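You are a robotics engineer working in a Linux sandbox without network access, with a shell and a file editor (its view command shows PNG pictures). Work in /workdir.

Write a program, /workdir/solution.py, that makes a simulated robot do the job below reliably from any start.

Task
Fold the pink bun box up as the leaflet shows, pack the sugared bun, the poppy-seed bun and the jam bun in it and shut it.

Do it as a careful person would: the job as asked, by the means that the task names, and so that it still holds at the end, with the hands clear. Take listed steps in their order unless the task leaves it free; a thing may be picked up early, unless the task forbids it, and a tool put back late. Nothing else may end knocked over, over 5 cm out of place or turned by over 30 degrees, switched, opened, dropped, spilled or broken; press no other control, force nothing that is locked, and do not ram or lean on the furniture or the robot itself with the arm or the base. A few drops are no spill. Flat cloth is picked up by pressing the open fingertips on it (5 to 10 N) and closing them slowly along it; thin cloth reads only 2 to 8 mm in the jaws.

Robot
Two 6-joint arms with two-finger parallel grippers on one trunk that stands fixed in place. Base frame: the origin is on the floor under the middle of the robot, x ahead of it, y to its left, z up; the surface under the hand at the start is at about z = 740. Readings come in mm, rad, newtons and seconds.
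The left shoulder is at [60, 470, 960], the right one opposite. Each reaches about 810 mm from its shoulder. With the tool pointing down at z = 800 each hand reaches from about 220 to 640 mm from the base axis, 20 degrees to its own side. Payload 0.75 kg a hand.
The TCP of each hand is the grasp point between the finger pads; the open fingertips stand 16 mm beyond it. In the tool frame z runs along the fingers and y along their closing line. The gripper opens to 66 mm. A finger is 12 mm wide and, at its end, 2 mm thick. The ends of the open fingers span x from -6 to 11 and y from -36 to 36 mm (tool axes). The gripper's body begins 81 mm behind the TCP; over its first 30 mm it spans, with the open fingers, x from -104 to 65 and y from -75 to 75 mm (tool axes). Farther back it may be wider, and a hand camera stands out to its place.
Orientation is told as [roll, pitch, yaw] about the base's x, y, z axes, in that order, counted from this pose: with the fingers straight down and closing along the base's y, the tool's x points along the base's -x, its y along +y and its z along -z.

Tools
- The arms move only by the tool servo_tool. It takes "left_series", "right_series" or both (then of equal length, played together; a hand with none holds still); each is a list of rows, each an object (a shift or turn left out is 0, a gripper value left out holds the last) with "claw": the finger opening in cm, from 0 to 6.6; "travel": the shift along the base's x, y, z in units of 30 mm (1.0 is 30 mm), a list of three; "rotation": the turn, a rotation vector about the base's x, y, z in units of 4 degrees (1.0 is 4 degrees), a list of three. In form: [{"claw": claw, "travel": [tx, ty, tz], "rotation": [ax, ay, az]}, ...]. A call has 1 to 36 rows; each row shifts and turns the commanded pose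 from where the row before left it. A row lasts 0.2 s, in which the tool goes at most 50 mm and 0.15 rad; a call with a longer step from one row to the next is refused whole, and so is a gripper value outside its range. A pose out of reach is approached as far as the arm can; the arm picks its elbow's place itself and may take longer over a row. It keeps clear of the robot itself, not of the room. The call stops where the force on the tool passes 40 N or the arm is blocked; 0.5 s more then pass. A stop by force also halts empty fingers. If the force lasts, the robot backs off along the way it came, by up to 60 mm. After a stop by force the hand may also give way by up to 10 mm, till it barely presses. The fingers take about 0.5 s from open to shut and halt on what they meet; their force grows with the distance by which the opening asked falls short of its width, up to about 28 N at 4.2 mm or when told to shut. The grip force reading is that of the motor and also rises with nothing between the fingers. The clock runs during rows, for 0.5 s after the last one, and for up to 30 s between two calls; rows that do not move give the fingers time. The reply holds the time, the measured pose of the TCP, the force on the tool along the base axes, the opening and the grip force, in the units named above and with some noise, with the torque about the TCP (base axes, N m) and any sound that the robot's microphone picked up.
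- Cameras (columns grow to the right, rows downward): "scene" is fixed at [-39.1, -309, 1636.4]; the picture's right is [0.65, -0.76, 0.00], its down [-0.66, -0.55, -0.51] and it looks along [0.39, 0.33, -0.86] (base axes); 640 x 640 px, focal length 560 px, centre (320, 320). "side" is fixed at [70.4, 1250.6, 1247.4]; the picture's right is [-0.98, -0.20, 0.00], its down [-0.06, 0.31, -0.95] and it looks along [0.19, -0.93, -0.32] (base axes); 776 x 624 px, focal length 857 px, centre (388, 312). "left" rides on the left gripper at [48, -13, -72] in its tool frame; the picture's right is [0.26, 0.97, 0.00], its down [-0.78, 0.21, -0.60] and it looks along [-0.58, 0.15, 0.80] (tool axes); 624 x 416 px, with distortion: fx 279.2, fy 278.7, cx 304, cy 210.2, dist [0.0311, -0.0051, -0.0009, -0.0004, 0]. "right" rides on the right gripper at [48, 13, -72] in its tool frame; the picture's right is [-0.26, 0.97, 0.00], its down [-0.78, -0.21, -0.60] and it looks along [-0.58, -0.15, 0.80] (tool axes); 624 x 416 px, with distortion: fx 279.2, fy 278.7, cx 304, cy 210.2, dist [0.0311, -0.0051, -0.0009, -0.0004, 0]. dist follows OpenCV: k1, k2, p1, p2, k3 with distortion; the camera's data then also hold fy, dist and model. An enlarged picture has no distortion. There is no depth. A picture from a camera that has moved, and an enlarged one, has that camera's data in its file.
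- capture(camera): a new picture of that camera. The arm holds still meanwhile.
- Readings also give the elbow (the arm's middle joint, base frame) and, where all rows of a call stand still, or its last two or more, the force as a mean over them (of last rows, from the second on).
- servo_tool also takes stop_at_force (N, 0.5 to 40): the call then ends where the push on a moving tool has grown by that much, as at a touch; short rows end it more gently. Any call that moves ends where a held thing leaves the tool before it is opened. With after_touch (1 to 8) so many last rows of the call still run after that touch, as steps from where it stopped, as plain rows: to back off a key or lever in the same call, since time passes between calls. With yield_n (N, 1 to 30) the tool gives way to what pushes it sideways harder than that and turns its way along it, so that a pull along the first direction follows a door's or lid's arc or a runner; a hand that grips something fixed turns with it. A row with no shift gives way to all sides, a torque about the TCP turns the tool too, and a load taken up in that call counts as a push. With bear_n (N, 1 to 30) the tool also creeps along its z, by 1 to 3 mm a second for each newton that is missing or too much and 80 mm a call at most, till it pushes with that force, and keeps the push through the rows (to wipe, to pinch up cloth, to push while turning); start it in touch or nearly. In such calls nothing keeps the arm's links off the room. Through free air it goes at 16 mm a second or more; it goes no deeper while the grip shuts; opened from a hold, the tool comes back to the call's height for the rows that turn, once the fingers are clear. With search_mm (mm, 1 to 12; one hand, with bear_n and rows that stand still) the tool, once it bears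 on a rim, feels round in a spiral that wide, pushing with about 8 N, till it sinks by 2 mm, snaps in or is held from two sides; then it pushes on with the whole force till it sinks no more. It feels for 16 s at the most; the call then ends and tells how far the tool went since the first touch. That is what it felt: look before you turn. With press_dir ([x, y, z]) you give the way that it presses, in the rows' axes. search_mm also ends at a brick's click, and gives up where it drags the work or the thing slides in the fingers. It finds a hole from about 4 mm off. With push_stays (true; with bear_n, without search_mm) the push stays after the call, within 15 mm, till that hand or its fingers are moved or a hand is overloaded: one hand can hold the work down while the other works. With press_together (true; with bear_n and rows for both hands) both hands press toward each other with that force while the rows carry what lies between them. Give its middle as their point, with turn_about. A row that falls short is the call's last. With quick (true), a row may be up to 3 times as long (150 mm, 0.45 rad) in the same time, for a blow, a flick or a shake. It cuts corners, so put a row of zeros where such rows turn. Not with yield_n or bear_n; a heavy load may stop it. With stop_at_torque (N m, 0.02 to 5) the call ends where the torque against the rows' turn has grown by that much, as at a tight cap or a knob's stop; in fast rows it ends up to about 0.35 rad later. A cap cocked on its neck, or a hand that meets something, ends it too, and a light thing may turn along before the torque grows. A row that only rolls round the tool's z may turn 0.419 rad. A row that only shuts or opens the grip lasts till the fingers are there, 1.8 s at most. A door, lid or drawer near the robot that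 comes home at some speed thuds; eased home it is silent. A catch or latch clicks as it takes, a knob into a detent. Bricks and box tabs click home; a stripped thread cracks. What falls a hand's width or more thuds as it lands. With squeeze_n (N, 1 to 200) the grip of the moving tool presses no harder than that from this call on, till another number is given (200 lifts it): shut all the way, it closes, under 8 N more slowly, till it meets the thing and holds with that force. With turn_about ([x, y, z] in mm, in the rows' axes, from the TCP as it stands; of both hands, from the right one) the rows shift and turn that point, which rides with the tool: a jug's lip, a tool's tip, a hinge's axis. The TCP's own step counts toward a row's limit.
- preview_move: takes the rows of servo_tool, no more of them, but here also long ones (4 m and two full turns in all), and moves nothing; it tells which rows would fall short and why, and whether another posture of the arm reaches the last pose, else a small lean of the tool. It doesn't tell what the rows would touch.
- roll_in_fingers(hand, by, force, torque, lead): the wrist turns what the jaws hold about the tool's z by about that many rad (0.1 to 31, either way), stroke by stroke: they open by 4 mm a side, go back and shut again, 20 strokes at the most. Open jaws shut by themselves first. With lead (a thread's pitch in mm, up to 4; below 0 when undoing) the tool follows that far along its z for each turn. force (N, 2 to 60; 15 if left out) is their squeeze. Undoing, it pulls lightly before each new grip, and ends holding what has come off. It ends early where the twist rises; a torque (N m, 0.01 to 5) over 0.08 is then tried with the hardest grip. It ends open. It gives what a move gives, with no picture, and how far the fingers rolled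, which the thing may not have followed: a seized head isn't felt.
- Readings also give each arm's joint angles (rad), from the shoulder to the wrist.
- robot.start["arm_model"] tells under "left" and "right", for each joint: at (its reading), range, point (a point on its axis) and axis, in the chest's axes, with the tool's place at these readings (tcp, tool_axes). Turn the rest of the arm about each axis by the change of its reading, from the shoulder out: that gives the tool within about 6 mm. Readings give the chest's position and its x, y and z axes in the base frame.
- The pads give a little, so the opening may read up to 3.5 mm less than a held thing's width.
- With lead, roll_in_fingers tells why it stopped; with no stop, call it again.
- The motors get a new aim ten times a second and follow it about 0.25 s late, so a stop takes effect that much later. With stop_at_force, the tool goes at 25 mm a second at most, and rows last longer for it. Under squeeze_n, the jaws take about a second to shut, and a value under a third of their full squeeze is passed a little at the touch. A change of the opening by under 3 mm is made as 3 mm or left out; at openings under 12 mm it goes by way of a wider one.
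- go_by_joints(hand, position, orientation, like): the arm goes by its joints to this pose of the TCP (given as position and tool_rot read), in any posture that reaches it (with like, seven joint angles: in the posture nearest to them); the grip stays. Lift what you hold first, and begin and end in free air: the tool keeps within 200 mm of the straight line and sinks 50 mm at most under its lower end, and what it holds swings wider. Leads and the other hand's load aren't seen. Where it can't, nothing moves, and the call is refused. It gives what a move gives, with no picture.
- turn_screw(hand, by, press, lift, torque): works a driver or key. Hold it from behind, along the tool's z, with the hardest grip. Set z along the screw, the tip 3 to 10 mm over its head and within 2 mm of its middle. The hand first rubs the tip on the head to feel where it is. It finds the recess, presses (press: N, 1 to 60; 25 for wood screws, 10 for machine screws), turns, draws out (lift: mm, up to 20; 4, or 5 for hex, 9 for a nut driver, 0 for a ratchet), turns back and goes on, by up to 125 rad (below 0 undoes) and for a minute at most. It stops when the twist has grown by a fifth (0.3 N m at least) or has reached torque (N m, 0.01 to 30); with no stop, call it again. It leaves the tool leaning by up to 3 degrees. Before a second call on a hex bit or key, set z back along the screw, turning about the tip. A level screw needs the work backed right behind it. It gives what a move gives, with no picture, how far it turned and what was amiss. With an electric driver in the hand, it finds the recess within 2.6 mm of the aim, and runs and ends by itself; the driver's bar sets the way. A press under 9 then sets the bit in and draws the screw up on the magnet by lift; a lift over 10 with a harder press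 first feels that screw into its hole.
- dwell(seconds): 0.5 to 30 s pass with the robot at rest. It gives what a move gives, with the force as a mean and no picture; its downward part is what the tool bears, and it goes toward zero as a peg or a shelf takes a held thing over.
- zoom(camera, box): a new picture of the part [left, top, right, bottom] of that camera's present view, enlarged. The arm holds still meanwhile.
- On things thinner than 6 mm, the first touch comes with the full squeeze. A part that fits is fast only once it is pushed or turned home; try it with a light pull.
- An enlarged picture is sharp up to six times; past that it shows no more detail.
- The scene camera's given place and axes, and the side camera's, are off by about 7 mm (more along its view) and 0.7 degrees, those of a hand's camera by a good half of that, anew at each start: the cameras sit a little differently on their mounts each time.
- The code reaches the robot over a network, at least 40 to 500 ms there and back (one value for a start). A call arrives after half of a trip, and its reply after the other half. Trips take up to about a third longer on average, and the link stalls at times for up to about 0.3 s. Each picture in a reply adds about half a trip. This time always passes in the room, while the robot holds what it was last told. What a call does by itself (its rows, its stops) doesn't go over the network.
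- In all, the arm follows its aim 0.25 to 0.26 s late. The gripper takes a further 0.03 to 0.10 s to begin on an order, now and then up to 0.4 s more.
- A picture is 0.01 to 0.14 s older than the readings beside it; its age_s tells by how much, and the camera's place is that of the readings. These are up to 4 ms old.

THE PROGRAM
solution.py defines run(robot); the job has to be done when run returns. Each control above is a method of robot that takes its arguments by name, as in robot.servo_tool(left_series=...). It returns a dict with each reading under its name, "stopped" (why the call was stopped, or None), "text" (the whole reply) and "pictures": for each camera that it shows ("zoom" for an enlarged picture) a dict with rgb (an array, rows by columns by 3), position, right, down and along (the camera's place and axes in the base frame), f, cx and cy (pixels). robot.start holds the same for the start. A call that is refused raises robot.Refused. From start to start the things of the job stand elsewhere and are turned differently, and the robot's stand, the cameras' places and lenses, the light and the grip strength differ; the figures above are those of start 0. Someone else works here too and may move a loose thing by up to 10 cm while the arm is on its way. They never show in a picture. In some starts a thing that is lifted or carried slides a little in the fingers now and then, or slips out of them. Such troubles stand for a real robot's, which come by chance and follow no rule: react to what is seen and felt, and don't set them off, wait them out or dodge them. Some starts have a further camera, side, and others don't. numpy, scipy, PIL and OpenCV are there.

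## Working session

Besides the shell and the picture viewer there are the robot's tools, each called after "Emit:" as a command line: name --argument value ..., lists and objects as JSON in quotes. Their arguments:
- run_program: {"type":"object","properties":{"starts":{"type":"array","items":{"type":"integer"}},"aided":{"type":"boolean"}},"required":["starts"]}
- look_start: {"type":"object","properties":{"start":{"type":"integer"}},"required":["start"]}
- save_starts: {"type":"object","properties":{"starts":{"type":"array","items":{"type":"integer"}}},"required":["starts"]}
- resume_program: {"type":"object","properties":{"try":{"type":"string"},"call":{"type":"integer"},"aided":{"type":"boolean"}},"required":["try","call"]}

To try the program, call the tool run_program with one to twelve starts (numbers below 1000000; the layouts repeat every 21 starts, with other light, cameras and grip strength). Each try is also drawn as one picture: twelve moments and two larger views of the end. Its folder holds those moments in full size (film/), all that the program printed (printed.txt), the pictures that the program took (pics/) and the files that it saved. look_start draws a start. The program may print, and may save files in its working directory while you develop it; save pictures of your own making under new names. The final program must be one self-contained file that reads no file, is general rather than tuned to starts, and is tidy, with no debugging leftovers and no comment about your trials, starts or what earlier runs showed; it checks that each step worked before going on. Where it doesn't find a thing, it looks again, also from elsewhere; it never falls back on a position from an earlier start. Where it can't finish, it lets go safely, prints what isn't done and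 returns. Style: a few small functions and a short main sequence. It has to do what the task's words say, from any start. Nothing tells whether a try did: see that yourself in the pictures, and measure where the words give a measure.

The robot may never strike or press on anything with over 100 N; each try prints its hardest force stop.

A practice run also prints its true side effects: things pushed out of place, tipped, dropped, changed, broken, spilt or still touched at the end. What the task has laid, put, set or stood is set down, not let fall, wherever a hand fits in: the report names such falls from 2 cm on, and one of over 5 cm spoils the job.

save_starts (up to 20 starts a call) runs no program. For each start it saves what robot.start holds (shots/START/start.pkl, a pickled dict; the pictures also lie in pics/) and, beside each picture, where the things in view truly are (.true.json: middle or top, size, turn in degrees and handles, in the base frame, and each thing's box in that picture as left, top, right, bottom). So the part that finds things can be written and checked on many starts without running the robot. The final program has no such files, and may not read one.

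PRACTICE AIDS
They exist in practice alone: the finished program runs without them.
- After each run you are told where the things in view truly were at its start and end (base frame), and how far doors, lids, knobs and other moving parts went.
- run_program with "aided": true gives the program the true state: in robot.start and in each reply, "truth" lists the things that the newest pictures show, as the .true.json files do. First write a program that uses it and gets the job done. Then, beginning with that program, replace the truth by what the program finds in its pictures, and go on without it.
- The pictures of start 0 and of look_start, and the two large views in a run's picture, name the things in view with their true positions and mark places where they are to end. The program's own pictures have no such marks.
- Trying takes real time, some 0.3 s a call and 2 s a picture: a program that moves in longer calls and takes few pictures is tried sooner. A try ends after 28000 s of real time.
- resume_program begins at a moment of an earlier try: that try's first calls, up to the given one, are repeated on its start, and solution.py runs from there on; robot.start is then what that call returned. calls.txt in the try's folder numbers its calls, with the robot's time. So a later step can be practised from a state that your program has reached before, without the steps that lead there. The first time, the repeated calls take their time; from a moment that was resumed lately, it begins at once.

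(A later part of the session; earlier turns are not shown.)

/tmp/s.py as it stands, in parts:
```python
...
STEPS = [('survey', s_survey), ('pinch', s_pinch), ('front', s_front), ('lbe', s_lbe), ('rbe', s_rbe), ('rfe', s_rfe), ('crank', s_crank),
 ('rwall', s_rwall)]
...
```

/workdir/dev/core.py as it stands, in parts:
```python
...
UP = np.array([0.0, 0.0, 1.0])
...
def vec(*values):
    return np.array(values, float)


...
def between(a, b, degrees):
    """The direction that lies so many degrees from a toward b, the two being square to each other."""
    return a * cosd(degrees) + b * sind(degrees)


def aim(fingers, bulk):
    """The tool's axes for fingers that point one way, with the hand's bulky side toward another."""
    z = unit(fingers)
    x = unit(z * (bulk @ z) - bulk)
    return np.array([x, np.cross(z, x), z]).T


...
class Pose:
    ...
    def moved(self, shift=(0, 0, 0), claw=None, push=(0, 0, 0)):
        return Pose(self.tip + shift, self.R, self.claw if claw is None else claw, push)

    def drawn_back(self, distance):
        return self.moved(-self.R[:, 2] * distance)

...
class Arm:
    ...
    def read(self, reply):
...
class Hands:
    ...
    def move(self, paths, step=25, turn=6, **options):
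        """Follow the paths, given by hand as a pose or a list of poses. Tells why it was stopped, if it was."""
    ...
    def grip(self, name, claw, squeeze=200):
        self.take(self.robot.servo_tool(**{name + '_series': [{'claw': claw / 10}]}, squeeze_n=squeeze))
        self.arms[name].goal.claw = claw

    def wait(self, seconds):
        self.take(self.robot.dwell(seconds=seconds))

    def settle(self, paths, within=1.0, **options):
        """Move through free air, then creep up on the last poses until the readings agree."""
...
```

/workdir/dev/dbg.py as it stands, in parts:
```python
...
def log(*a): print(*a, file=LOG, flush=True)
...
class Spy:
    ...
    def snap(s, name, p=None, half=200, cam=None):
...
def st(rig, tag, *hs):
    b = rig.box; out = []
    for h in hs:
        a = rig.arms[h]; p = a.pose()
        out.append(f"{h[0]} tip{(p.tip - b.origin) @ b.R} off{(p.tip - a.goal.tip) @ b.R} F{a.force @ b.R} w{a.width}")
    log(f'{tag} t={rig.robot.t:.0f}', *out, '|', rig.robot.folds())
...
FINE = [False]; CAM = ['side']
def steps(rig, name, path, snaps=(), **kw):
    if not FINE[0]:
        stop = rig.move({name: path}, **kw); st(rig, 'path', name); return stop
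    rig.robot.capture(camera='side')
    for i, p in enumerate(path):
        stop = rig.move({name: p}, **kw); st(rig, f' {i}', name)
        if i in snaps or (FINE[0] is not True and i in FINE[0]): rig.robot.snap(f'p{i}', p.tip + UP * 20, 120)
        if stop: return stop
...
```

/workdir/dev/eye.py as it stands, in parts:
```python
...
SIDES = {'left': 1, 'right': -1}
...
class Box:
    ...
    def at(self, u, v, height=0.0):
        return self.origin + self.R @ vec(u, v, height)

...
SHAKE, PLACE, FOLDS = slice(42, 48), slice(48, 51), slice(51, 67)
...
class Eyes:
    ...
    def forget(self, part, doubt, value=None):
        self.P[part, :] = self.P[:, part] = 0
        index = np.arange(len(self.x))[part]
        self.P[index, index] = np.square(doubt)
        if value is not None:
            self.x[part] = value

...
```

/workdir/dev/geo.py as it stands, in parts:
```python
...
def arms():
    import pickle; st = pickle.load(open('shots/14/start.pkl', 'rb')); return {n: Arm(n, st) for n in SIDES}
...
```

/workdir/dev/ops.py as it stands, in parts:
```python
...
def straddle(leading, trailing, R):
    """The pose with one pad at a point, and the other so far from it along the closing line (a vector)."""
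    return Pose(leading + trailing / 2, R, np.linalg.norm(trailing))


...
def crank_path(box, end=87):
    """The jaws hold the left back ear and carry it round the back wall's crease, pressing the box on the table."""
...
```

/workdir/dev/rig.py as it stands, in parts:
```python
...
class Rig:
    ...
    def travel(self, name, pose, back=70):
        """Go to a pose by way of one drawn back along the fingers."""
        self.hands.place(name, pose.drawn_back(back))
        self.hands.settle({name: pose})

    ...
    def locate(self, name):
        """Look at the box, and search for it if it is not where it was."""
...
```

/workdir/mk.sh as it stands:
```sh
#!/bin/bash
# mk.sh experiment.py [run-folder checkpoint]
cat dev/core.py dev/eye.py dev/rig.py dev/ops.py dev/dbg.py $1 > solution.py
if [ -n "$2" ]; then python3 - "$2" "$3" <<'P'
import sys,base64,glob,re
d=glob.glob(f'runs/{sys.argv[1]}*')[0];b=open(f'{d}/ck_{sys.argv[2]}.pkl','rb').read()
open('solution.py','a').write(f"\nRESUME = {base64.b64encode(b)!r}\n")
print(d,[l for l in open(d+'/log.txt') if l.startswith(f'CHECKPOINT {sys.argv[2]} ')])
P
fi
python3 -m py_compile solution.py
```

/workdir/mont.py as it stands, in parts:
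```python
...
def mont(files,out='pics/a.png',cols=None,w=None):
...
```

```bash
cd /workdir && awk '/^X, Y = vec/,0' runs/044_start10/solution.py | grep -v '^RESUME' | sed -n '25,70p'; grep -n "^WALL_ROLL" -A4 runs/037_start10/solution.py; awk '/^def s_seat3/,0' runs/043_start10/solution.py | grep -v '^RESUME'; grep -h "crank\|gripped\|path" runs/032_start10/log.txt | cut -c1-250 | tail; head -3 runs/044_start10/log.txt
```

```text
def s_rfe(rig):
    SAVE_LOOKS[0] = 1
    rig.retreat('right', 60); rig.retreat('left', 90)
    clamp_front(rig, 'left')
    roll_ear(rig, 'right')
def s_crank(rig):
    rig.hands.grip('left', 30); rig.retreat('left'); rig.park('right')
    raise_back(rig)
def s_rwall(rig):
    FINE[0] = (11, 14, 16)
    CAM[0] = 'scene'
    assert rig.robot.truth['back']['now'] > 80
    roll_wall(rig, 'right')
    rig.robot.snap('right', rig.box.at(0, 0, 60), 200)
Y0 = 190
STEPS = [('survey', s_survey), ('pinch', s_pinch), ('front', s_front), ('lbe', s_lbe), ('rbe', s_rbe), ('rfe', s_rfe), ('crank', s_crank),
 ('rwall', s_rwall)]
def run(robot):
    stages(robot, STEPS)
def s_rwall(rig):
    CAM[0] = 'scene'
    side = 'right'; arm = rig.arms[side]
    def probe(tag):
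        rig.robot.capture(camera='scene'); st(rig, tag, side)
    rig.move({'left': crank_path(rig.box, 84)[-1]}, step=2); rig.robot.capture(camera='side'); st(rig, 'back', 'left')
    FINE[0] = (16,)
    roll_wall(rig, 'right')
    g = arm.goal
    rig.move({side: g.moved(claw=0, push=-UP * 24)}, step=3); probe('push')
    rig.move({side: g.moved(claw=0)}, step=3)
    rig.hands.grip(side, 30); probe('open')
STEPS[-1] = ('rwall', s_rwall)

890:WALL_ROLL = [(136, 16, 25, 0, 2), (135, 4, 25, 0, 2), (124, 4, 25, 0, 2), (120, 16, 25, 0, 2), (114, 30, 25, 3, 2), (98, 50, 25, 6, 2),
891-             (82, 56, 25, 8, 2), (72, 12, 25, 10, 12), (61, 30, 25, 14, 12), (50, 44, 25, 18, 12), (36, 55, 25, 23, 12), (20, 63, 25, 28, 12),
892-             (2, 68, 25, 31, 12), (-7, 76, 25, 33, 12), (-10, 72, 25, 34, 12), (-10, 66, 25, 35, 12), (-10, 60, 24, 35, 12),
893-             (-10, 53, 20, 35, 12), (-10.5, 44, 14, 36, 12), (-11, 32, 8, 37, 12), (-10, 20, 4, 38, 12)]
894-
def s_seat3(rig):
    CAM[0] = 'scene'
    side = 'right'; arm = rig.arms[side]
    def probe(tag):
        rig.robot.capture(camera='scene'); st(rig, tag, side)
    rig.eyes.forget(PLACE, vec(1, 1, 1), vec(357, 198, -2))
    box = rig.box
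    R = aim(between(between(-UP, box.v, 15), box.u, 22), box.v)
    g = Pose(box.at(-5, -105.7 + 1.5, 68), R, 2)
    rig.move({side: g.moved(UP * 40)})
    rig.hands.settle({side: g.moved(UP * 8)}); probe('over')
    for f, k in ((3, 0), (6, 3), (9, 5), (14, 6), (20, 7), (26, 7)):
        rig.move({side: g.moved(-UP * k * 0.5 + box.v * k, push=(-UP + rig.box.v * 0.3) * f)}, step=3); probe(f'down {f}')
    rig.hands.wait(3); probe('wait')
    rig.robot.snap('down', rig.box.at(0, -100, 50), 60)
    rig.move({side: g.moved(UP * 20)}, step=3); probe('up')
    rig.robot.snap('up', rig.box.at(0, -100, 50), 60)
STEPS += [('seat', None), ('seat2', None), ('seat3', s_seat3)]

path t=390 r tip[-49.5 -76.3  29.9] off[ 4.4 -1.1  0.9] F[ 0.1 -1.3  0.2] w9.0 | [353.0, 199.0, 741.0] -6 t0 front=85 lbe=96 li=16 rbe=97 rfe=169 rt=-1 ri=13
== crank
gripped t=415 l tip[ 63.1 103.6  40.9] off[ 0.6  0.1 -0. ] F[ 3.2 -1.  -0.1] w0.8 | [354.0, 199.0, 741.0] -5 t0 front=84 lbe=90 li=16 rbe=97 rfe?=88 rt?=-1 ri?=13
path t=421 l tip[  9.5 105.6   5.2] off[-3.9  2.1 -4. ] F[1.5 0.9 7.3] w1.0 | [356.0, 198.0, 741.0] -4 t0 front=84 back=92 lbe=88 lo=1 li=16 rbe=97 rfe?=88 rt?=-1 ri?=13
CHECKPOINT crank 247
== rwall
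back t=425 l tip[  7.6 105.    7.8] off[-7.   1.5 -6.2] F[ 0.1 -0.1  0.1] w1.0 | [354.0, 198.0, 742.0] -4 t1 front=84 back=90 lbe=88 lo=1 li=16 rbe=97 rfe?=88 rt?=-1 ri?=13
 0 t=440 r tip[   5.8 -233.5    2.1] off[-2.2 -2.9 -1.5] F[-1.1 -0.8 -0.1] w2.6 | [355.0, 198.0, 743.0] -4 t2 front=84 back=90 lbe=88 lo=1 li=16 rbe?=97 rfe?=88 rt=-1 ri=13
```

```bash
cd /workdir && cat > dev/s7.py <<'P'
def s_seat2(rig):
    CAM[0] = 'scene'
    side = 'right'; arm = rig.arms[side]
    def probe(tag):
        rig.robot.capture(camera='scene'); st(rig, tag, side)
    rig.eyes.forget(PLACE, vec(1, 1, 1), vec(354.5, 199.5, -4.7))
    box = rig.box; out = -box.v
    def trail(far, z, lean, claw, down=0, inward=0):
        R = aim(between(between(-UP, -out, lean), box.u, 30), box.u)
        return straddle(box.at(8, -105.7, z) + out * far, -between(out, -UP, lean) * claw, R).moved(push=-UP * down - out * inward)
    rig.hands.wait(8); probe('held')
    rig.hands.grip(side, 14); probe('open')
    for k, a in enumerate([(1, 45, 8, 16), (1, 57, 12, 22), (0, 62, 15, 24), (-2, 66, 15, 24), (-4, 68, 15, 24, 3), (-5, 67, 15, 24, 8), (-6, 66, 15, 24, 12), (-6.5, 65, 15, 24, 16), (-7, 64, 15, 24, 20)]):
        rig.move({side: trail(*a)}, step=3); probe(f'{k} {a}')
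        if k in (3, 8): rig.robot.snap('p', box.at(0, -100, 50), 60)
STEPS += [('seat', None), ('seat2', s_seat2)]
P
cat dev/s5.py dev/s7.py > /tmp/s.py; ./mk.sh /tmp/s.py 045 seat
cat > short.sh <<'P'
#!/bin/bash
d=$(ls -d runs/* | sort | tail -1); echo $d
sed -E 's/ (lbe|li|rbe|lt|lo|lid|tuck|lw|rw|lfe)\??=-?[0-9]+//g; s/\.0([],])/\1/g; s/ +/ /g' $d/log.txt | grep -v 'look\|KEY' | cut -c1-${W:-200}
ls $d/v*.png >/dev/null 2>&1 && python3 mont.py "$@" $d/v*.png
P
chmod +x short.sh; cat mont.py
```

```text
runs/045_start10 ['CHECKPOINT seat 302\n']
import sys
from PIL import Image, ImageDraw
def mont(files,out='pics/a.png',cols=None,w=None):
    ims=[Image.open(f).convert('RGB') for f in files]
    n=len(ims); cols=cols or (1 if n==1 else 2 if n<=4 else 3 if n<=9 else 4)
    w=w or min(max(m.width for m in ims),1200//cols)
    ims=[m.resize((w,int(m.height*w/m.width)),Image.LANCZOS) for m in ims]
    rows=[ims[i:i+cols] for i in range(0,n,cols)]
    W=Image.new('RGB',(w*cols,sum(max(m.height for m in r) for r in rows)))
    y=0;k=0
    for r in rows:
        for i,m in enumerate(r):
            ImageDraw.Draw(m).text((4,4),files[k].split('/')[-1],fill=(255,255,0));k+=1
            W.paste(m,(i*w,y))
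        y+=max(m.height for m in r)
    W.save(out)
if __name__=='__main__':
    a=sys.argv[1:];kw={}
    while a[0].startswith('-'):
        k=a.pop(0);v=a.pop(0)
        if k=='-c':kw['cols']=int(v)
        if k=='-w':kw['w']=int(v)
        if k=='-o':kw['out']=v
    mont(a,**kw)
```

Emit:
resume_program --try "045_start10" --call 302 --aided true

```text
start 10: the program ran to its end; ended at 518 s after 28 calls; force stops 0; side effects: bb box left back ear is still touched; bb box right inner is still touched; picture: runs/046_start10/film.png
truly, at the start (base frame, mm): pink bun box middle [320.0, 189.0, 741.0], turned -112.0 degrees; sugared bun middle [425.0, -267.0, 762.0], turned -126.0 degrees; pink bun box inside top [324.0, 188.0, 742.0], turned -112.0 degrees; poppy-seed bun middle [357.0, -216.0, 762.0], turned -57.0 degrees; jam bun middle [289.0, -165.0, 762.0], turned 14.0 degrees; bun platter middle [357.0, -216.0, 745.0], turned 54.0 degrees; pink bun box right inner wall middle [244.0, 1.0, 741.0], turned to 0.0 degrees (shut 90.0, open 0.0); pink bun box right outer wall middle [269.0, 62.0, 741.0], turned to -0.0 degrees (shut 90.0, open 0.0); pink bun box right front ear middle [196.0, 102.0, 741.0], turned to -0.0 degrees (shut 90.0, open 0.0); pink bun box right wall top middle [256.0, 31.0, 741.0], turned to 0.0 degrees (shut 90.0, open 0.0); pink bun box right back ear middle [349.0, 40.0, 741.0], turned to 0.0 degrees (shut 90.0, open 0.0); pink bun box front wall middle [242.0, 221.0, 741.0], turned to 0.0 degrees (shut 90.0, open 0.0); pink bun box right lid wing middle [432.0, 14.0, 741.0], turned to 0.0 degrees (shut 90.0, open 0.0); pink bun box back wall middle [399.0, 157.0, 741.0], turned to -0.0 degrees (shut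 90.0, open 0.0); pink bun box lid middle [476.0, 126.0, 741.0], turned to -0.0 degrees (shut 90.0, open 0.0); pink bun box left front ear middle [291.0, 338.0, 741.0], turned to -0.0 degrees (shut 90.0, open 0.0)
truly, at the end (base frame, mm): pink bun box middle [353.0, 200.0, 742.0], turned -95.0 degrees; sugared bun middle [425.0, -267.0, 762.0], turned -126.0 degrees; pink bun box inside top [357.0, 200.0, 743.0], turned -95.0 degrees; poppy-seed bun middle [357.0, -216.0, 762.0], turned -57.0 degrees; jam bun middle [289.0, -165.0, 762.0], turned 14.0 degrees; pink bun box right outer wall middle [342.0, 95.0, 773.0], turned to 89.7 degrees (shut 90.0, open 0.0); pink bun box right inner wall middle [343.0, 106.0, 778.0], turned to 122.3 degrees (shut 90.0, open 0.0); pink bun box right wall top middle [341.0, 96.0, 806.0], turned to 42.7 degrees (shut 90.0, open 0.0); pink bun box left back ear middle [393.0, 300.0, 773.0], turned to 89.8 degrees (shut 90.0, open 0.0); pink bun box right back ear middle [373.0, 94.0, 773.0], turned to 89.5 degrees (shut 90.0, open 0.0); pink bun box right front ear middle [309.0, 100.0, 773.0], turned to 89.5 degrees (shut 90.0, open 0.0); pink bun box left outer wall middle [366.0, 336.0, 743.0], turned to 0.6 degrees (shut 90.0, open 0.0); pink bun box left front ear middle [308.0, 332.0, 770.0], turned to -0.3 degrees (shut 90.0, open 0.0); pink bun box left wall top middle [369.0, 369.0, 743.0], turned to 0.5 degrees (shut 90.0, open 0.0); pink bun box right lid wing middle [395.0, 75.0, 859.0], turned to -0.1 degrees (shut 90.0, open 0.0); pink bun box left inner wall middle [372.0, 401.0, 752.0], turned to 15.7 degrees (shut 90.0, open 0.0)
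truly, parts that move: pink bun box right inner wall turns from 90 (shut) to 0 (open) degrees: 0 at the start, 0 to 127 on the way, 122.3 at the end; pink bun box right outer wall turns from 90 (shut) to 0 (open) degrees: -0 at the start, -0 to 90.4 on the way, 89.7 at the end; pink bun box right front ear turns from 90 (shut) to 0 (open) degrees: -0 at the start, -0 to 90.1 on the way, 89.5 at the end; pink bun box right wall top turns from 90 (shut) to 0 (open) degrees: 0 at the start, 0 to 54.2 on the way, 42.7 at the end; pink bun box right back ear turns from 90 (shut) to 0 (open) degrees: 0 at the start, 0 to 91 on the way, 89.5 at the end; pink bun box front wall turns from 90 (shut) to 0 (open) degrees: 0 at the start, 0 to 0 on the way, 0 at the end; pink bun box right lid wing turns from 90 (shut) to 0 (open) degrees: 0 at the start, -0.1 to 0 on the way, -0.1 at the end; pink bun box back wall turns from 90 (shut) to 0 (open) degrees: -0 at the start, -0 to -0 on the way, -0 at the end
```

```bash
cd /workdir && ./short.sh
```

```text
runs/046_start10
== seat2
held t=494 r tip[ 9.7 -102.1 24.1] off[-0.3 -1. 0.5] F[-0.4 -2.1 0.2] w5.6 | [354, 199, 742] -5 t1 front?=84 back?=90 rfe=90 ro=90 rt=54 ri=125
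open t=496 r tip[ 9.6 -101.4 24.2] off[-0.4 -0.4 0.6] F[0. 0.3 0.1] w13.6 | [354, 199, 742] -5 t2 front?=84 back?=90 rfe=90 ro=90 rt=48 ri=125
0 (1, 45, 8, 16) t=499 r tip[ 5.3 -99.8 43.2] off[-2.7 -1. -2.9] F[-1.1 -4.6 -1.1] w16.6 | [354, 198, 743] -4 t2 front?=84 back?=90 rfe=89 ro=89 rt=40 ri=119
1 (1, 57, 12, 22) t=502 r tip[ 6. -98. 54.8] off[-2. -2.1 -4.5] F[-0.7 -1.2 -2.4] w20.6 | [355, 198, 745] -4 t2 front?=84 back?=90 rfe=89 ro=88 rt=36 ri=105
2 (0, 62, 15, 24) t=504 r tip[ 6.3 -96.7 60.7] off[-1.7 -2.6 -4.4] F[-2. -5. -1.] w21.8 | [355, 199, 745] -4 t2 front?=84 back?=90 rfe=89 ro=87 rt=32 ri=95
3 (-2, 66, 15, 24) t=506 r tip[ 7. -93.6 66.1] off[-1. -1.5 -3. ] F[ 1.7 5.9 -1.6] w22.4 | [355, 199, 745] -4 t2 front?=84 back?=90 rfe=90 ro=90 rt=30 ri=83
4 (-4, 68, 15, 24, 3) t=509 r tip[ 5.8 -94.4 65.1] off[-2.2 -4.2 -6. ] F[-2.2 -8.1 0. ] w25.2 | [354, 200, 744] -5 t2 front?=84 back?=90 rfe=89 ro=88 rt=30 ri=78
5 (-5, 67, 15, 24, 8) t=511 r tip[ 5.6 -95.6 54. ] off[ -2.4 -6.5 -16.2] F[2.7 6.2 0.8] w22.4 | [354, 200, 742] -5 t1 front?=84 back?=90 rfe=89 ro=89 rt=35 ri=96
6 (-6, 66, 15, 24, 12) t=512 r tip[ 3.4 -96.6 51.2] off[ -4.6 -8.5 -17.9] F[-2. -9.8 2.3] w22.4 | [353, 200, 742] -5 t1 front?=84 back?=90 rfe=89 ro=87 rt=37 ri=101
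7 (-6.5, 65, 15, 24, 16) t=514 r tip[ 2.5 -96.8 45.5] off[ -5.5 -9.2 -22.6] F[-0.2 -1.1 2.5] w22.4 | [353, 200, 742] -5 t1 front?=84 back?=90 rfe=89 ro=88 rt=38 ri=108
8 (-7, 64, 15, 24, 20) t=516 r tip[ -0.1 -101. 33.8] off[ -8.1 -13.9 -33.3] F[-0.8 -4.1 2.7] w22.4 | [353, 200, 742] -5 t1 front?=84 back?=90 rfe=90 ro=90 rt=43 ri=122
TRUE [353, 200, 742] -5 t1 front?=84 back?=90 rfe=90 ro=90 rt=43 ri=122
CHECKPOINT seat2 330
```

```bash
cd /workdir && cat > dev/s7.py <<'P'
def wpath(box, side, table):
    out, path = box.v * SIDES[side], []
    for far, height, lean, pitch, claw, *push in table:
        R = aim(between(between(-UP, -out, lean), box.u, pitch), box.u)
        p = straddle(box.at(8, 105.7 * SIDES[side], height) + out * far, between(out, -UP, lean) * claw, R)
        path.append(p.moved(push=-UP * push[0] - out * push[1]) if push else p)
    return path
SWEEP = [(136, 16, 25, 0, 2), (135, 4, 25, 0, 2), (124, 4, 25, 0, 2), (120, 16, 25, 0, 2), (114, 30, 25, 3, 2), (98, 46, 25, 6, 2),
         (82, 50, 25, 8, 2), (67, 49, 25, 12, 2), (50, 44, 25, 16, 2), (38, 32, 25, 18, 2), (32, 18, 25, 18, 2), (30, 7, 25, 18, 2, 2, 0)]
def s_sweep(rig):
    CAM[0] = 'scene'; side = 'right'
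    FINE[0] = (9,)
    rig.travel(side, wpath(rig.box, side, SWEEP)[0].moved(UP * 60, 66), 30)
    rig.locate(side)
    path = wpath(rig.box, side, SWEEP)
    rig.hands.settle({side: [path[0].moved(UP * 30), path[1]]})
    steps(rig, side, path[2:], step=8, turn=4)
    rig.hands.wait(3)
    rig.move({side: [p.moved() for p in path[-2:5:-1]]}, step=12)
    rig.robot.capture(camera='scene'); st(rig, 'back', side)
RAISE = [(82, 20, 20, 6, 0), (78, 5, 20, 6, 0), (76, 2, 20, 6, 0, 2, 0), (68, 2, 20, 6, 0, 2, 1), (66, 2, 20, 6, 0, 1, 3), (65, 10, 22, 8, 0, 0, 3), (62, 18, 25, 12, 0, 0, 2),
         (58, 26, 25, 14, 0), (47, 38, 25, 18, 6), (33, 48, 25, 23, 12), (18, 54, 25, 28, 12),
             (3, 58, 28, 31, 12), (-6, 77, 32, 32, 18), (-18, 76, 32, 33, 24), (-20, 66, 28, 34, 25), (-19, 56, 22, 35, 22),
             (-16, 46, 15, 36, 18), (-13, 36, 8, 37, 14)]
def s_rwall(rig):
    CAM[0] = 'scene'; side = 'right'
    def probe(tag):
        rig.robot.capture(camera='scene'); st(rig, tag, side)
    FINE[0] = (3, 5, 10)
    path = wpath(rig.box, side, RAISE)
    rig.hands.settle({side: path[:2]})
    steps(rig, side, path[2:13], step=6, turn=4)
    rig.move({'left': crank_path(rig.box, 84)[-1]}, step=2); rig.robot.capture(camera='side'); st(rig, 'back', 'left')
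    FINE[0] = ()
    steps(rig, side, path[13:], step=6, turn=4)
    rig.hands.grip(side, 0); probe('shut')
    rig.hands.wait(3)
    g = rig.arms[side].goal
    rig.move({side: g.moved(rig.box.v * 14, 50)}); probe('open')
    rig.move({side: g.moved(rig.box.v * 20, 66).drawn_back(60)}); probe('out')
    rig.robot.snap('out', rig.box.at(0, -100, 50), 80)
STEPS[-1:] = [('sweep', s_sweep), ('rwall', s_rwall)]
P
cat dev/s5.py dev/s7.py > /tmp/s.py; ./mk.sh /tmp/s.py 032 crank
```

```text
runs/032_start10 ['CHECKPOINT crank 247\n']
```

Emit:
resume_program --try "032_start10" --call 247 --aided true

```text
start 10: the program ran to its end; ended at 502 s after 62 calls; force stops 0; side effects: bb box left back ear is still touched; picture: runs/047_start10/film.png
truly, at the start (base frame, mm): pink bun box middle [320.0, 189.0, 741.0], turned -112.0 degrees; sugared bun middle [425.0, -267.0, 762.0], turned -126.0 degrees; pink bun box inside top [324.0, 188.0, 742.0], turned -112.0 degrees; poppy-seed bun middle [357.0, -216.0, 762.0], turned -57.0 degrees; jam bun middle [289.0, -165.0, 762.0], turned 14.0 degrees; bun platter middle [357.0, -216.0, 745.0], turned 54.0 degrees; pink bun box right inner wall middle [244.0, 1.0, 741.0], turned to 0.0 degrees (shut 90.0, open 0.0); pink bun box right outer wall middle [269.0, 62.0, 741.0], turned to -0.0 degrees (shut 90.0, open 0.0); pink bun box right front ear middle [196.0, 102.0, 741.0], turned to -0.0 degrees (shut 90.0, open 0.0); pink bun box right wall top middle [256.0, 31.0, 741.0], turned to 0.0 degrees (shut 90.0, open 0.0); pink bun box right back ear middle [349.0, 40.0, 741.0], turned to 0.0 degrees (shut 90.0, open 0.0); pink bun box front wall middle [242.0, 221.0, 741.0], turned to 0.0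 degrees (shut 90.0, open 0.0); pink bun box right lid wing middle [432.0, 14.0, 741.0], turned to 0.0 degrees (shut 90.0, open 0.0); pink bun box back wall middle [399.0, 157.0, 741.0], turned to -0.0 degrees (shut 90.0, open 0.0); pink bun box lid middle [476.0, 126.0, 741.0], turned to -0.0 degrees (shut 90.0, open 0.0); pink bun box left front ear middle [291.0, 338.0, 741.0], turned to -0.0 degrees (shut 90.0, open 0.0)
truly, at the end (base frame, mm): pink bun box middle [352.0, 200.0, 743.0], turned -94.0 degrees; sugared bun middle [425.0, -267.0, 762.0], turned -126.0 degrees; pink bun box inside top [356.0, 199.0, 745.0], turned -94.0 degrees; poppy-seed bun middle [357.0, -216.0, 762.0], turned -57.0 degrees; jam bun middle [289.0, -165.0, 762.0], turned 14.0 degrees; pink bun box left back ear middle [387.0, 301.0, 775.0], turned to 89.6 degrees (shut 90.0, open 0.0); pink bun box left outer wall middle [361.0, 336.0, 744.0], turned to 0.4 degrees (shut 90.0, open 0.0); pink bun box right front ear middle [311.0, 98.0, 774.0], turned to 88.3 degrees (shut 90.0, open 0.0); pink bun box left front ear middle [302.0, 330.0, 770.0], turned to -0.3 degrees (shut 90.0, open 0.0); pink bun box left wall top middle [363.0, 369.0, 744.0], turned to 0.5 degrees (shut 90.0, open 0.0); pink bun box right back ear middle [374.0, 96.0, 775.0], turned to 92.6 degrees (shut 90.0, open 0.0); pink bun box right lid wing middle [394.0, 76.0, 861.0], turned to 0.2 degrees (shut 90.0, open 0.0); pink bun box right inner wall middle [340.0, 36.0, 779.0], turned to 91.2 degrees (shut 90.0, open 0.0); pink bun box left inner wall middle [364.0, 401.0, 753.0], turned to 15.7 degrees (shut 90.0, open 0.0); pink bun box right outer wall middle [343.0, 63.0, 746.0], turned to 4.3 degrees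 (shut 90.0, open 0.0); pink bun box left lid wing middle [409.0, 317.0, 861.0], turned to 0.4 degrees (shut 90.0, open 0.0)
truly, parts that move: pink bun box right inner wall turns from 90 (shut) to 0 (open) degrees: 0 at the start, 0 to 155.7 on the way, 91.2 at the end; pink bun box right outer wall turns from 90 (shut) to 0 (open) degrees: -0 at the start, -0.1 to 21.2 on the way, 4.3 at the end; pink bun box right front ear turns from 90 (shut) to 0 (open) degrees: -0 at the start, -0 to 88.3 on the way, 88.3 at the end; pink bun box right wall top turns from 90 (shut) to 0 (open) degrees: 0 at the start, -1.4 to 23.9 on the way, 10.6 at the end; pink bun box right back ear turns from 90 (shut) to 0 (open) degrees: 0 at the start, 0 to 96.8 on the way, 92.6 at the end; pink bun box front wall turns from 90 (shut) to 0 (open) degrees: 0 at the start, 0 to 83.9 on the way, 83.9 at the end; pink bun box right lid wing turns from 90 (shut) to 0 (open) degrees: 0 at the start, 0 to 0.2 on the way, 0.2 at the end; pink bun box back wall turns from 90 (shut) to 0 (open) degrees: -0 at the start, -0 to 92.1 on the way, 92.1 at the end
```

```bash
cd /workdir && ./short.sh
```

```text
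runs/047_start10
== sweep
 0 t=437 r tip[ 8.8 -232.6 2.7] off[ 0.8 -2. -0.9] F[ 0.3 -2.7 0.4] w1.8 | [356, 198, 741] -3 t0 front=84 back=92 rfe?=88 rt=-1 ri=13
 1 t=438 r tip[ 10.1 -229.5 13.9] off[ 2.1 -2.9 -1.7] F[ 1.1 -2.2 -0.4] w1.8 | [356, 199, 741] -3 t0 front=84 back=92 rfe?=88 rt=1 ri=21
 2 t=440 r tip[ 10.2 -224.1 28.2] off[ 2.2 -3.5 -1.4] F[-0.9 -1.8 -1. ] w2.4 | [356, 199, 741] -3 t0 front=84 back=92 rfe?=88 ro=2 rt=6 ri=26
 3 t=442 r tip[ 10.3 -205.2 44.9] off[ 2.3 -0.6 -0.6] F[ 2. 2.1 -0.5] w2.4 | [356, 199, 741] -3 t0 front?=84 back=92 rfe?=88 rt=13 ri=46
 4 t=443 r tip[ 10.4 -189.6 50.3] off[ 2.4 -1. 0.7] F[ 0.9 -1.2 1. ] w2.4 | [356, 199, 741] -3 t0 front?=84 back?=92 rfe=88 rt=12 ri=64
 5 t=445 r tip[ 10.2 -175.4 49.9] off[ 2.2 -1.8 1.3] F[ 0.3 -2.9 -1. ] w2.4 | [356, 199, 741] -3 t0 front?=84 back?=92 rfe=88 rt=11 ri=79
 6 t=446 r tip[ 9.8 -156.4 44.9] off[1.8 0.2 1.3] F[-0.9 -2.7 0. ] w2.4 | [356, 199, 741] -3 t0 front?=84 back?=92 rfe=88 ro=1 rt=10 ri=104
 7 t=448 r tip[ 9.8 -143.7 32.4] off[1.8 0.9 0.9] F[1.8 1.3 0.4] w2.4 | [356, 199, 741] -3 t0 front?=84 back?=92 rfe=88 rt=8 ri=128
 8 t=450 r tip[ 9.2 -136.8 19.2] off[1.2 1.8 1.7] F[-0.4 -1.1 0.4] w2.6 | [356, 199, 741] -3 t0 front?=84 back?=92 rfe=88 rt=8 ri=149
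 9 t=451 r tip[ 9. -135.5 6.8] off[1. 1.1 0.2] F[-1.2 -3. 1.3] w2.2 | [356, 199, 741] -3 t0 front?=84 back?=92 rfe=88 rt=24 ri=156
back t=458 r tip[ 8.1 -189.4 47.4] off[ 0.1 -0.8 -2.1] F[-0.5 -0.8 -1.8] w2.6 | [356, 199, 741] -3 t0 front?=84 back?=92 rfe=88 rt=11 ri=91
TRUE [356, 199, 741] -3 t0 front?=84 back?=92 rfe=88 rt=11 ri=91
CHECKPOINT sweep 275
== rwall
 0 t=469 r tip[ 7.8 -182.2 0.9] off[-0.2 -0.5 -1.1] F[-1.2 -2.4 1.4] w0.0 | [356, 199, 741] -3 t0 front?=84 back?=92 rfe=88 rt=11 ri=91
 1 t=470 r tip[ 6.1 -174.4 1.1] off[-1.9 -0.7 -0.9] F[-0.6 -1.4 0. ] w0.0 | [356, 199, 741] -3 t0 front?=84 back?=92 rfe=88 rt=11 ri=91
 2 t=472 r tip[ 7.1 -172.5 0.9] off[-0.9 -0.8 -1.1] F[ 1.3 -0.8 2.3] w0.0 | [356, 199, 741] -3 t0 front?=84 back?=92 rfe=88 rt=11 ri=91
 3 t=473 r tip[ 7.4 -172.1 6. ] off[-0.6 -1.4 -4. ] F[ 2.8 -0.3 -0.9] w0.0 | [356, 199, 741] -3 t0 front?=84 back?=92 rfe=88 ro=4 rt=11 ri=91
 4 t=475 r tip[ 8.9 -170.6 13.2] off[ 0.9 -2.9 -4.8] F[ 0.1 -1.5 -0.8] w0.0 | [357, 199, 741] -3 t0 front?=84 back?=92 rfe=88 ro=11 rt=11 ri=91
 5 t=476 r tip[ 9.7 -167.3 23.9] off[ 1.7 -3.6 -2.1] F[ 1.5 1. -0.5] w0.0 | [357, 199, 741] -3 t0 front?=84 back?=92 rfe=88 ro=21 rt=11 ri=91
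 6 t=479 r tip[ 8.1 -155.2 37.8] off[0.1 0.2 1.1] F[-0.5 -0.9 -0.5] w6.0 | [358, 201, 741] -3 t0 front?=84 back?=92 rfe=88 ro=7 rt=12 ri=106
 7 t=480 r tip[ 8.4 -144.7 47.2] off[ 0.4 -0.6 1.7] F[-0.2 -1.7 0.3] w11.6 | [358, 201, 741] -3 t0 front?=84 back?=92 rfe=88 ro=8 rt=12 ri=111
 8 t=482 r tip[ 7.8 -130. 52.3] off[-0.2 -0.9 0.8] F[-0.2 -3. 0.4] w11.8 | [358, 201, 741] -3 t0 front?=84 back?=92 rfe=88 ro=7 rt=12 ri=114
 9 t=484 r tip[ 7.9 -112.2 56.3] off[-0.1 1.8 1.1] F[ 0.4 0.8 -0.1] w11.8 | [358, 201, 741] -3 t0 front?=84 back?=92 rfe=88 ro=7 rt=10 ri=104
 10 t=486 r tip[ 6.7 -106.3 71.9] off[-1.3 1.1 -0.4] F[ 0.6 1. -0.6] w17.6 | [358, 201, 741] -3 t0 front?=84 back?=92 rfe=88 ro=4 rt=11 ri=91
back t=488 l tip[ 8. 105.6 9.8] off[-6.7 2.1 -4.2] F[-1.5 0.9 1.4] w1.0 | [352, 200, 743] -3 t2 front?=84 back?=92 rfe=88 ro=4 rt=11 ri=91
path t=491 r tip[ 8.4 -98.8 34.9] off[ 0.4 0.8 -0.2] F[ 0.4 6.1 -0.8] w14.2 | [352, 200, 743] -4 t3 front?=84 back?=92 rfe=88 ro=4 rt=11 ri=91
shut t=492 r tip[ 8.2 -99.2 34.1] off[ 0.2 0.4 -0.9] F[ 1.9 7.2 -0.3] w2.2 | [352, 200, 743] -4 t2 front?=84 back?=92 rfe=88 ro=4 rt=11 ri=91
open t=498 r tip[ 7.9 -87.2 35.7] off[-0.1 -1.5 0.7] F[ 0.2 3.4 -1.6] w49.8 | [352, 200, 743] -4 t3 front?=84 back?=92 rfe=88 ro=4 rt=11 ri=91
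out t=500 r tip[-31. -88.2 79.9] off[-2.9 -1.9 -2.6] F[ 1. 5.2 -1.2] w65.6 | [352, 200, 743] -4 t3 front?=84 back?=92 rfe=88 ro=4 rt?=11 ri=91
TRUE [352, 200, 743] -4 t3 front?=84 back?=92 rfe=88 ro=4 rt?=11 ri=91
CHECKPOINT rwall 309
```

```bash
cd /workdir && python3 - <<'P'
s=open('dev/s7.py').read()
a=s.index('RAISE = ');b=s.index('def s_rwall')
s=s[:a]+'''RAISE = [(82, 20, 20, 6, 0), (78, 5, 20, 6, 0), (76, 2, 20, 6, 0, 2, 0), (66, 2, 20, 6, 0, 1, 3), (64, 12, 22, 8, 0, 0, 4), (57, 28, 25, 12, 0, 0, 4),
         (76, 24, 25, 12, 0), (76, 4, 25, 12, 0), (65, 4, 25, 12, 0), (62, 14, 25, 12, 0),
         (56, 24, 25, 14, 0), (46, 35, 25, 18, 6), (33, 45, 25, 23, 12), (18, 52, 25, 28, 12),
             (3, 56, 28, 31, 12), (-6, 77, 32, 32, 18), (-18, 76, 32, 33, 24), (-20, 66, 28, 34, 25), (-19, 56, 22, 35, 22),
             (-16, 46, 15, 36, 18), (-13, 36, 8, 37, 14)]
'''+s[b:]
s=s.replace("FINE[0] = (3, 5, 10)","FINE[0] = (8, 12, 14)").replace('path[2:13]','path[2:17]').replace('path[13:]','path[17:]').replace("    FINE[0] = ()\n","    FINE[0] = True\n").replace('crank_path(rig.box, 84)','crank_path(rig.box, 86)')
open('dev/s7.py','w').write(s)
P
cat dev/s5.py dev/s7.py > /tmp/s.py; ./mk.sh /tmp/s.py 047 sweep
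```

```text
runs/047_start10 ['CHECKPOINT sweep 275\n']
```

Emit:
resume_program --try "047_start10" --call 275 --aided true

```text
start 10: the program ran to its end; ended at 509 s after 40 calls; force stops 0; side effects: bb box left back ear is still touched; picture: runs/048_start10/film.png
truly, at the start (base frame, mm): pink bun box middle [320.0, 189.0, 741.0], turned -112.0 degrees; sugared bun middle [425.0, -267.0, 762.0], turned -126.0 degrees; pink bun box inside top [324.0, 188.0, 742.0], turned -112.0 degrees; poppy-seed bun middle [357.0, -216.0, 762.0], turned -57.0 degrees; jam bun middle [289.0, -165.0, 762.0], turned 14.0 degrees; bun platter middle [357.0, -216.0, 745.0], turned 54.0 degrees; pink bun box right inner wall middle [244.0, 1.0, 741.0], turned to 0.0 degrees (shut 90.0, open 0.0); pink bun box right outer wall middle [269.0, 62.0, 741.0], turned to -0.0 degrees (shut 90.0, open 0.0); pink bun box right front ear middle [196.0, 102.0, 741.0], turned to -0.0 degrees (shut 90.0, open 0.0); pink bun box right wall top middle [256.0, 31.0, 741.0], turned to 0.0 degrees (shut 90.0, open 0.0); pink bun box right back ear middle [349.0, 40.0, 741.0], turned to 0.0 degrees (shut 90.0, open 0.0); pink bun box front wall middle [242.0, 221.0, 741.0], turned to 0.0 degrees (shut 90.0, open 0.0); pink bun box right lid wing middle [432.0, 14.0, 741.0], turned to 0.0 degrees (shut 90.0, open 0.0); pink bun box back wall middle [399.0, 157.0, 741.0], turned to -0.0 degrees (shut 90.0, open 0.0); pink bun box lid middle [476.0, 126.0, 741.0], turned to -0.0 degrees (shut 90.0, open 0.0); pink bun box left front ear middle [291.0, 338.0, 741.0], turned to -0.0 degrees (shut 90.0, open 0.0)
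truly, at the end (base frame, mm): pink bun box middle [349.0, 202.0, 743.0], turned -95.0 degrees; sugared bun middle [425.0, -267.0, 762.0], turned -126.0 degrees; pink bun box inside top [353.0, 201.0, 744.0], turned -95.0 degrees; poppy-seed bun middle [357.0, -216.0, 762.0], turned -57.0 degrees; jam bun middle [289.0, -165.0, 762.0], turned 14.0 degrees; pink bun box left back ear middle [387.0, 302.0, 773.0], turned to 91.5 degrees (shut 90.0, open 0.0); pink bun box left outer wall middle [361.0, 338.0, 743.0], turned to 0.4 degrees (shut 90.0, open 0.0); pink bun box left front ear middle [303.0, 334.0, 770.0], turned to -0.3 degrees (shut 90.0, open 0.0); pink bun box right front ear middle [305.0, 101.0, 773.0], turned to 88.2 degrees (shut 90.0, open 0.0); pink bun box left wall top middle [364.0, 371.0, 743.0], turned to 0.5 degrees (shut 90.0, open 0.0); pink bun box right lid wing middle [388.0, 77.0, 860.0], turned to 0.2 degrees (shut 90.0, open 0.0); pink bun box right back ear middle [368.0, 97.0, 773.0], turned to 92.1 degrees (shut 90.0, open 0.0); pink bun box right inner wall middle [333.0, 38.0, 778.0], turned to 90.5 degrees (shut 90.0, open 0.0); pink bun box left inner wall middle [367.0, 403.0, 752.0], turned to 15.7 degrees (shut 90.0, open 0.0); pink bun box right outer wall middle [336.0, 66.0, 745.0], turned to 3.9 degrees (shut 90.0, open 0.0); pink bun box left lid wing middle [410.0, 318.0, 860.0], turned to 0.4 degrees (shut 90.0, open 0.0)
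truly, parts that move: pink bun box right inner wall turns from 90 (shut) to 0 (open) degrees: 0 at the start, 0 to 155.7 on the way, 90.5 at the end; pink bun box right outer wall turns from 90 (shut) to 0 (open) degrees: -0 at the start, -0 to 20.4 on the way, 3.9 at the end; pink bun box right front ear turns from 90 (shut) to 0 (open) degrees: -0 at the start, -0 to 88.3 on the way, 88.2 at the end; pink bun box right wall top turns from 90 (shut) to 0 (open) degrees: 0 at the start, -1.4 to 23.9 on the way, 10.2 at the end; pink bun box right back ear turns from 90 (shut) to 0 (open) degrees: 0 at the start, 0 to 96.8 on the way, 92.1 at the end; pink bun box front wall turns from 90 (shut) to 0 (open) degrees: 0 at the start, 0 to 83.9 on the way, 83.9 at the end; pink bun box right lid wing turns from 90 (shut) to 0 (open) degrees: 0 at the start, 0 to 0.2 on the way, 0.2 at the end; pink bun box back wall turns from 90 (shut) to 0 (open) degrees: -0 at the start, -0 to 92.1 on the way, 92.1 at the end
```

```bash
cd /workdir && ./short.sh
```

```text
runs/048_start10
== rwall
 0 t=465 r tip[ 7. -183.7 1. ] off[-1. -2. -1.] F[-0.5 -2.4 2. ] w0.0 | [356, 199, 741] -3 t0 front?=84 back?=92 rfe=88 rt=11 ri=91
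 1 t=466 r tip[ 6.3 -172.3 1. ] off[-1.7 -0.6 -1. ] F[-1.2 -5.1 0.2] w0.0 | [356, 199, 741] -3 t0 front?=84 back?=92 rfe=88 rt=10 ri=91
 2 t=468 r tip[ 7.1 -171.2 9.2] off[-0.9 -1.5 -2.8] F[-0.6 -4.5 -0.2] w0.0 | [356, 199, 741] -3 t0 front?=84 back?=92 rfe=88 ro=7 rt=11 ri=93
 3 t=470 r tip[ 10.8 -166.3 24.5] off[ 2.8 -3.6 -3.5] F[-0.1 -8. 2. ] w0.0 | [358, 200, 741] -3 t0 front?=84 back?=92 rfe=88 ro=20 rt=11 ri=92
 4 t=472 r tip[ 7.6 -178.6 24.6] off[-0.4 3.1 0.6] F[ 2.8 4.9 -0.7] w0.0 | [358, 201, 741] -3 t0 front?=84 back?=92 rfe=88 ro=3 rt=10 ri=91
 5 t=474 r tip[ 8.5 -178.9 5.9] off[0.5 2.8 1.9] F[ 1.1 1.4 -0.9] w0.0 | [358, 201, 741] -3 t0 front?=84 back?=92 rfe=88 ro=3 rt=10 ri=91
 6 t=475 r tip[ 8.5 -171. 4.2] off[ 0.5 -0.3 0.2] F[-1.8 -4. -0.4] w0.0 | [358, 201, 741] -3 t0 front?=84 back?=92 rfe=88 ro=3 rt=10 ri=91
 7 t=476 r tip[ 8.8 -169.7 10.1] off[ 0.8 -2. -3.9] F[-0.3 0.4 -1.8] w0.0 | [358, 200, 741] -2 t0 front?=84 back?=92 rfe=88 ro=8 rt=10 ri=91
 8 t=478 r tip[ 11.1 -167. 20.1] off[ 3.1 -5.3 -3.9] F[ 0.1 -1.5 0. ] w0.0 | [358, 201, 741] -2 t0 front?=84 back?=92 rfe=88 ro=17 rt=10 ri=91
 9 t=480 r tip[ 8.4 -154.6 34.2] off[ 0.4 -0.2 0.5] F[-0.1 -0.8 -0.2] w5.8 | [359, 203, 741] -2 t0 front?=84 back?=92 rfe=88 ro=7 rt=12 ri=107
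 10 t=482 r tip[ 8. -144.1 44.1] off[0. 0.1 1.6] F[-1.6 -3.2 -0.1] w12.4 | [359, 203, 741] -2 t0 front?=84 back?=92 rfe=88 ro=7 rt=12 ri=113
 11 t=484 r tip[ 7.5 -128.7 50.5] off[-0.5 0.4 1. ] F[-1.2 -2.5 -0.1] w12.4 | [359, 203, 741] -2 t0 front?=84 back?=92 rfe=88 ro=7 rt=13 ri=119
 12 t=485 r tip[ 7.3 -111.3 54.5] off[-0.7 2.7 1.3] F[-0.4 -0.5 1. ] w12.4 | [359, 203, 741] -2 t0 front?=84 back?=92 rfe=88 ro=5 rt=11 ri=108
 13 t=488 r tip[ 5.6 -104.1 71.8] off[-2.4 3.3 -0.4] F[ 1.2 2.4 -1.1] w18.4 | [359, 203, 741] -2 t0 front?=84 back?=92 rfe=88 ro=4 rt=11 ri=91
 14 t=489 r tip[ 6.1 -96. 70.1] off[-1.9 1.9 0.4] F[ 0.1 -3.2 -0.7] w23.8 | [359, 203, 741] -2 t0 front?=84 back?=92 rfe=88 ro=4 rt=11 ri=91
back t=491 l tip[ 8.2 105.3 8.1] off[-6.1 1.8 -4.5] F[ 2.3 -0.8 -2.8] w1.0 | [349, 202, 742] -5 t1 front?=84 back?=92 rfe=88 ro=4 rt=11 ri=91
 0 t=493 r tip[ 7.4 -95. 60.7] off[-0.6 1.8 0.5] F[ 1.4 2.4 -1.1] w23.8 | [349, 202, 742] -5 t1 front?=84 back?=92 rfe=88 ro=4 rt=11 ri=91
 1 t=495 r tip[ 6.9 -95.7 52.8] off[-1.1 1.2 1. ] F[ 0.1 1.1 -1.5] w20.8 | [349, 202, 742] -5 t2 front?=84 back?=92 rfe=88 ro=4 rt=11 ri=91
 2 t=496 r tip[ 6.1 -97.7 44.5] off[-1.9 0.7 0.9] F[-1.2 -1.7 -0.6] w17.8 | [349, 202, 742] -5 t2 front?=84 back?=92 rfe=88 ro=4 rt=11 ri=91
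 3 t=498 r tip[ 8. -97.4 35.7] off[-0. 2.2 0.7] F[-0.3 1.6 -0.1] w14.0 | [349, 202, 742] -5 t2 front?=84 back?=92 rfe=88 ro=4 rt=11 ri=91
shut t=499 r tip[ 7.5 -97.7 35. ] off[-0.5 1.9 -0. ] F[ 1.7 5.2 -0.2] w2.4 | [349, 202, 742] -5 t1 front?=84 back?=92 rfe=88 ro=4 rt=11 ri=91
open t=504 r tip[ 7.6 -86.1 35.8] off[-0.4 -0.5 0.8] F[ 0.6 0.9 -0.8] w49.8 | [349, 202, 743] -5 t2 front?=84 back?=92 rfe=88 ro=4 rt=10 ri=90
out t=506 r tip[-30.3 -87.1 81.3] off[-2.2 -0.8 -1.1] F[-0.1 -2.6 -0.7] w66.0 | [349, 202, 743] -5 t2 front?=84 back?=92 rfe=88 ro=4 rt?=10 ri=90
CHEAT place [349. 202. -5.] [354.4 199.1 -3.1]
TRUE [349, 202, 743] -5 t2 front?=84 back?=92 rfe=88 ro=4 rt?=10 ri=90
CHECKPOINT rwall 315
```

```bash
cd /workdir && python3 - <<'P'
s=open('dev/s7.py').read()
a=s.index('SWEEP = ');b=s.index('def s_sweep')
s=s[:a]+'''SWEEP = [(136, 16, 25, 0, 2), (135, 4, 25, 0, 2), (124, 4, 25, 0, 2), (120, 16, 25, 0, 2), (114, 30, 25, 3, 2), (98, 50, 25, 6, 2),
         (82, 56, 25, 8, 2), (72, 10, 25, 10, 2), (62, 24, 25, 14, 2), (48, 38, 25, 18, 2), (42, 44, 25, 20, 2),
         (84, 34, 25, 12, 2), (86, 62, 25, 12, 2), (67, 64, 25, 12, 2), (50, 54, 25, 16, 2), (38, 38, 25, 18, 2), (32, 22, 25, 18, 2), (30, 10, 25, 18, 2, 1, 0)]
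'''+s[b:]
s=s.replace("FINE[0] = (9,)","FINE[0] = (8, 15)").replace("path[-2:5:-1]","path[-2:-7:-1]")
a=s.index('RAISE = ');b=s.index('def s_rwall')
s=s[:a]+'''RAISE = [(82, 30, 25, 10, 0), (78, 5, 25, 10, 0), (62, 5, 25, 12, 0), (56, 18, 25, 14, 0), (46, 31, 25, 18, 6), (33, 43, 25, 23, 12), (18, 51, 25, 28, 12),
             (3, 56, 28, 31, 12), (-6, 77, 32, 32, 18), (-18, 76, 32, 33, 24), (-20, 66, 28, 34, 25), (-19, 56, 22, 35, 22),
             (-16, 46, 15, 36, 18), (-13, 36, 8, 37, 14)]
'''+s[b:]
s=s.replace("FINE[0] = (8, 12, 14)","FINE[0] = (2, 5, 7)").replace('path[2:17]','path[2:10]').replace('path[17:]','path[10:]')
open('dev/s7.py','w').write(s)
P
cat dev/s5.py dev/s7.py > /tmp/s.py; ./mk.sh /tmp/s.py 032 crank
```

```text
runs/032_start10 ['CHECKPOINT crank 247\n']
```

Emit:
resume_program --try "032_start10" --call 247 --aided true

```text
start 10: the program ran to its end; ended at 515 s after 71 calls; force stops 0; side effects: bb box lid is still touched; bb box left back ear is still touched; picture: runs/049_start10/film.png
truly, at the start (base frame, mm): pink bun box middle [320.0, 189.0, 741.0], turned -112.0 degrees; sugared bun middle [425.0, -267.0, 762.0], turned -126.0 degrees; pink bun box inside top [324.0, 188.0, 742.0], turned -112.0 degrees; poppy-seed bun middle [357.0, -216.0, 762.0], turned -57.0 degrees; jam bun middle [289.0, -165.0, 762.0], turned 14.0 degrees; bun platter middle [357.0, -216.0, 745.0], turned 54.0 degrees; pink bun box right inner wall middle [244.0, 1.0, 741.0], turned to 0.0 degrees (shut 90.0, open 0.0); pink bun box right outer wall middle [269.0, 62.0, 741.0], turned to -0.0 degrees (shut 90.0, open 0.0); pink bun box right front ear middle [196.0, 102.0, 741.0], turned to -0.0 degrees (shut 90.0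, open 0.0); pink bun box right wall top middle [256.0, 31.0, 741.0], turned to 0.0 degrees (shut 90.0, open 0.0); pink bun box right back ear middle [349.0, 40.0, 741.0], turned to 0.0 degrees (shut 90.0, open 0.0); pink bun box front wall middle [242.0, 221.0, 741.0], turned to 0.0 degrees (shut 90.0, open 0.0); pink bun box right lid wing middle [432.0, 14.0, 741.0], turned to 0.0 degrees (shut 90.0, open 0.0); pink bun box back wall middle [399.0, 157.0, 741.0], turned to -0.0 degrees (shut 90.0, open 0.0); pink bun box lid middle [476.0, 126.0, 741.0], turned to -0.0 degrees (shut 90.0, open 0.0); pink bun box left front ear middle [291.0, 338.0, 741.0], turned to -0.0 degrees (shut 90.0, open 0.0)
truly, at the end (base frame, mm): pink bun box middle [319.0, 239.0, 741.0], turned -119.0 degrees; sugared bun middle [425.0, -267.0, 762.0], turned -126.0 degrees; poppy-seed bun middle [357.0, -216.0, 762.0], turned -57.0 degrees; jam bun middle [289.0, -165.0, 762.0], turned 14.0 degrees; pink bun box right lid wing middle [310.0, 106.0, 856.0], turned to -1.0 degrees (shut 90.0, open 0.0); pink bun box left back ear middle [392.0, 304.0, 771.0], turned to 116.1 degrees (shut 90.0, open 0.0); pink bun box left outer wall middle [384.0, 359.0, 741.0], turned to 0.6 degrees (shut 90.0, open 0.0); pink bun box right inner wall middle [261.0, 135.0, 808.0], turned to 88.6 degrees (shut 90.0, open 0.0); pink bun box right back ear middle [297.0, 136.0, 771.0], turned to 96.8 degrees (shut 90.0, open 0.0); pink bun box left front ear middle [330.0, 377.0, 770.0], turned to -0.3 degrees (shut 90.0, open 0.0); pink bun box right wall top middle [249.0, 112.0, 792.0], turned to 13.1 degrees (shut 90.0, open 0.0); pink bun box right outer wall middle [258.0, 129.0, 766.0], turned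 to 51.9 degrees (shut 90.0, open 0.0); pink bun box left wall top middle [400.0, 388.0, 742.0], turned to 0.9 degrees (shut 90.0, open 0.0); pink bun box back wall middle [366.0, 213.0, 772.0], turned to 88.9 degrees (shut 90.0, open 0.0); pink bun box front wall middle [268.0, 266.0, 772.0], turned to 83.3 degrees (shut 90.0, open 0.0); pink bun box right front ear middle [239.0, 164.0, 773.0], turned to 88.4 degrees (shut 90.0, open 0.0)
truly, parts that move: pink bun box right inner wall turns from 90 (shut) to 0 (open) degrees: 0 at the start, 0 to 156.2 on the way, 88.6 at the end; pink bun box right outer wall turns from 90 (shut) to 0 (open) degrees: -0 at the start, -0 to 91.1 on the way, 51.9 at the end; pink bun box right front ear turns from 90 (shut) to 0 (open) degrees: -0 at the start, -0 to 97.7 on the way, 88.4 at the end; pink bun box right wall top turns from 90 (shut) to 0 (open) degrees: 0 at the start, -5.6 to 30.8 on the way, 13.1 at the end; pink bun box right back ear turns from 90 (shut) to 0 (open) degrees: 0 at the start, 0 to 127.2 on the way, 96.8 at the end; pink bun box front wall turns from 90 (shut) to 0 (open) degrees: 0 at the start, 0 to 83.9 on the way, 83.3 at the end; pink bun box right lid wing turns from 90 (shut) to 0 (open) degrees: 0 at the start, -3.3 to 0.2 on the way, -1 at the end; pink bun box back wall turns from 90 (shut) to 0 (open) degrees: -0 at the start, -0 to 92.1 on the way, 88.9 at the end
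```

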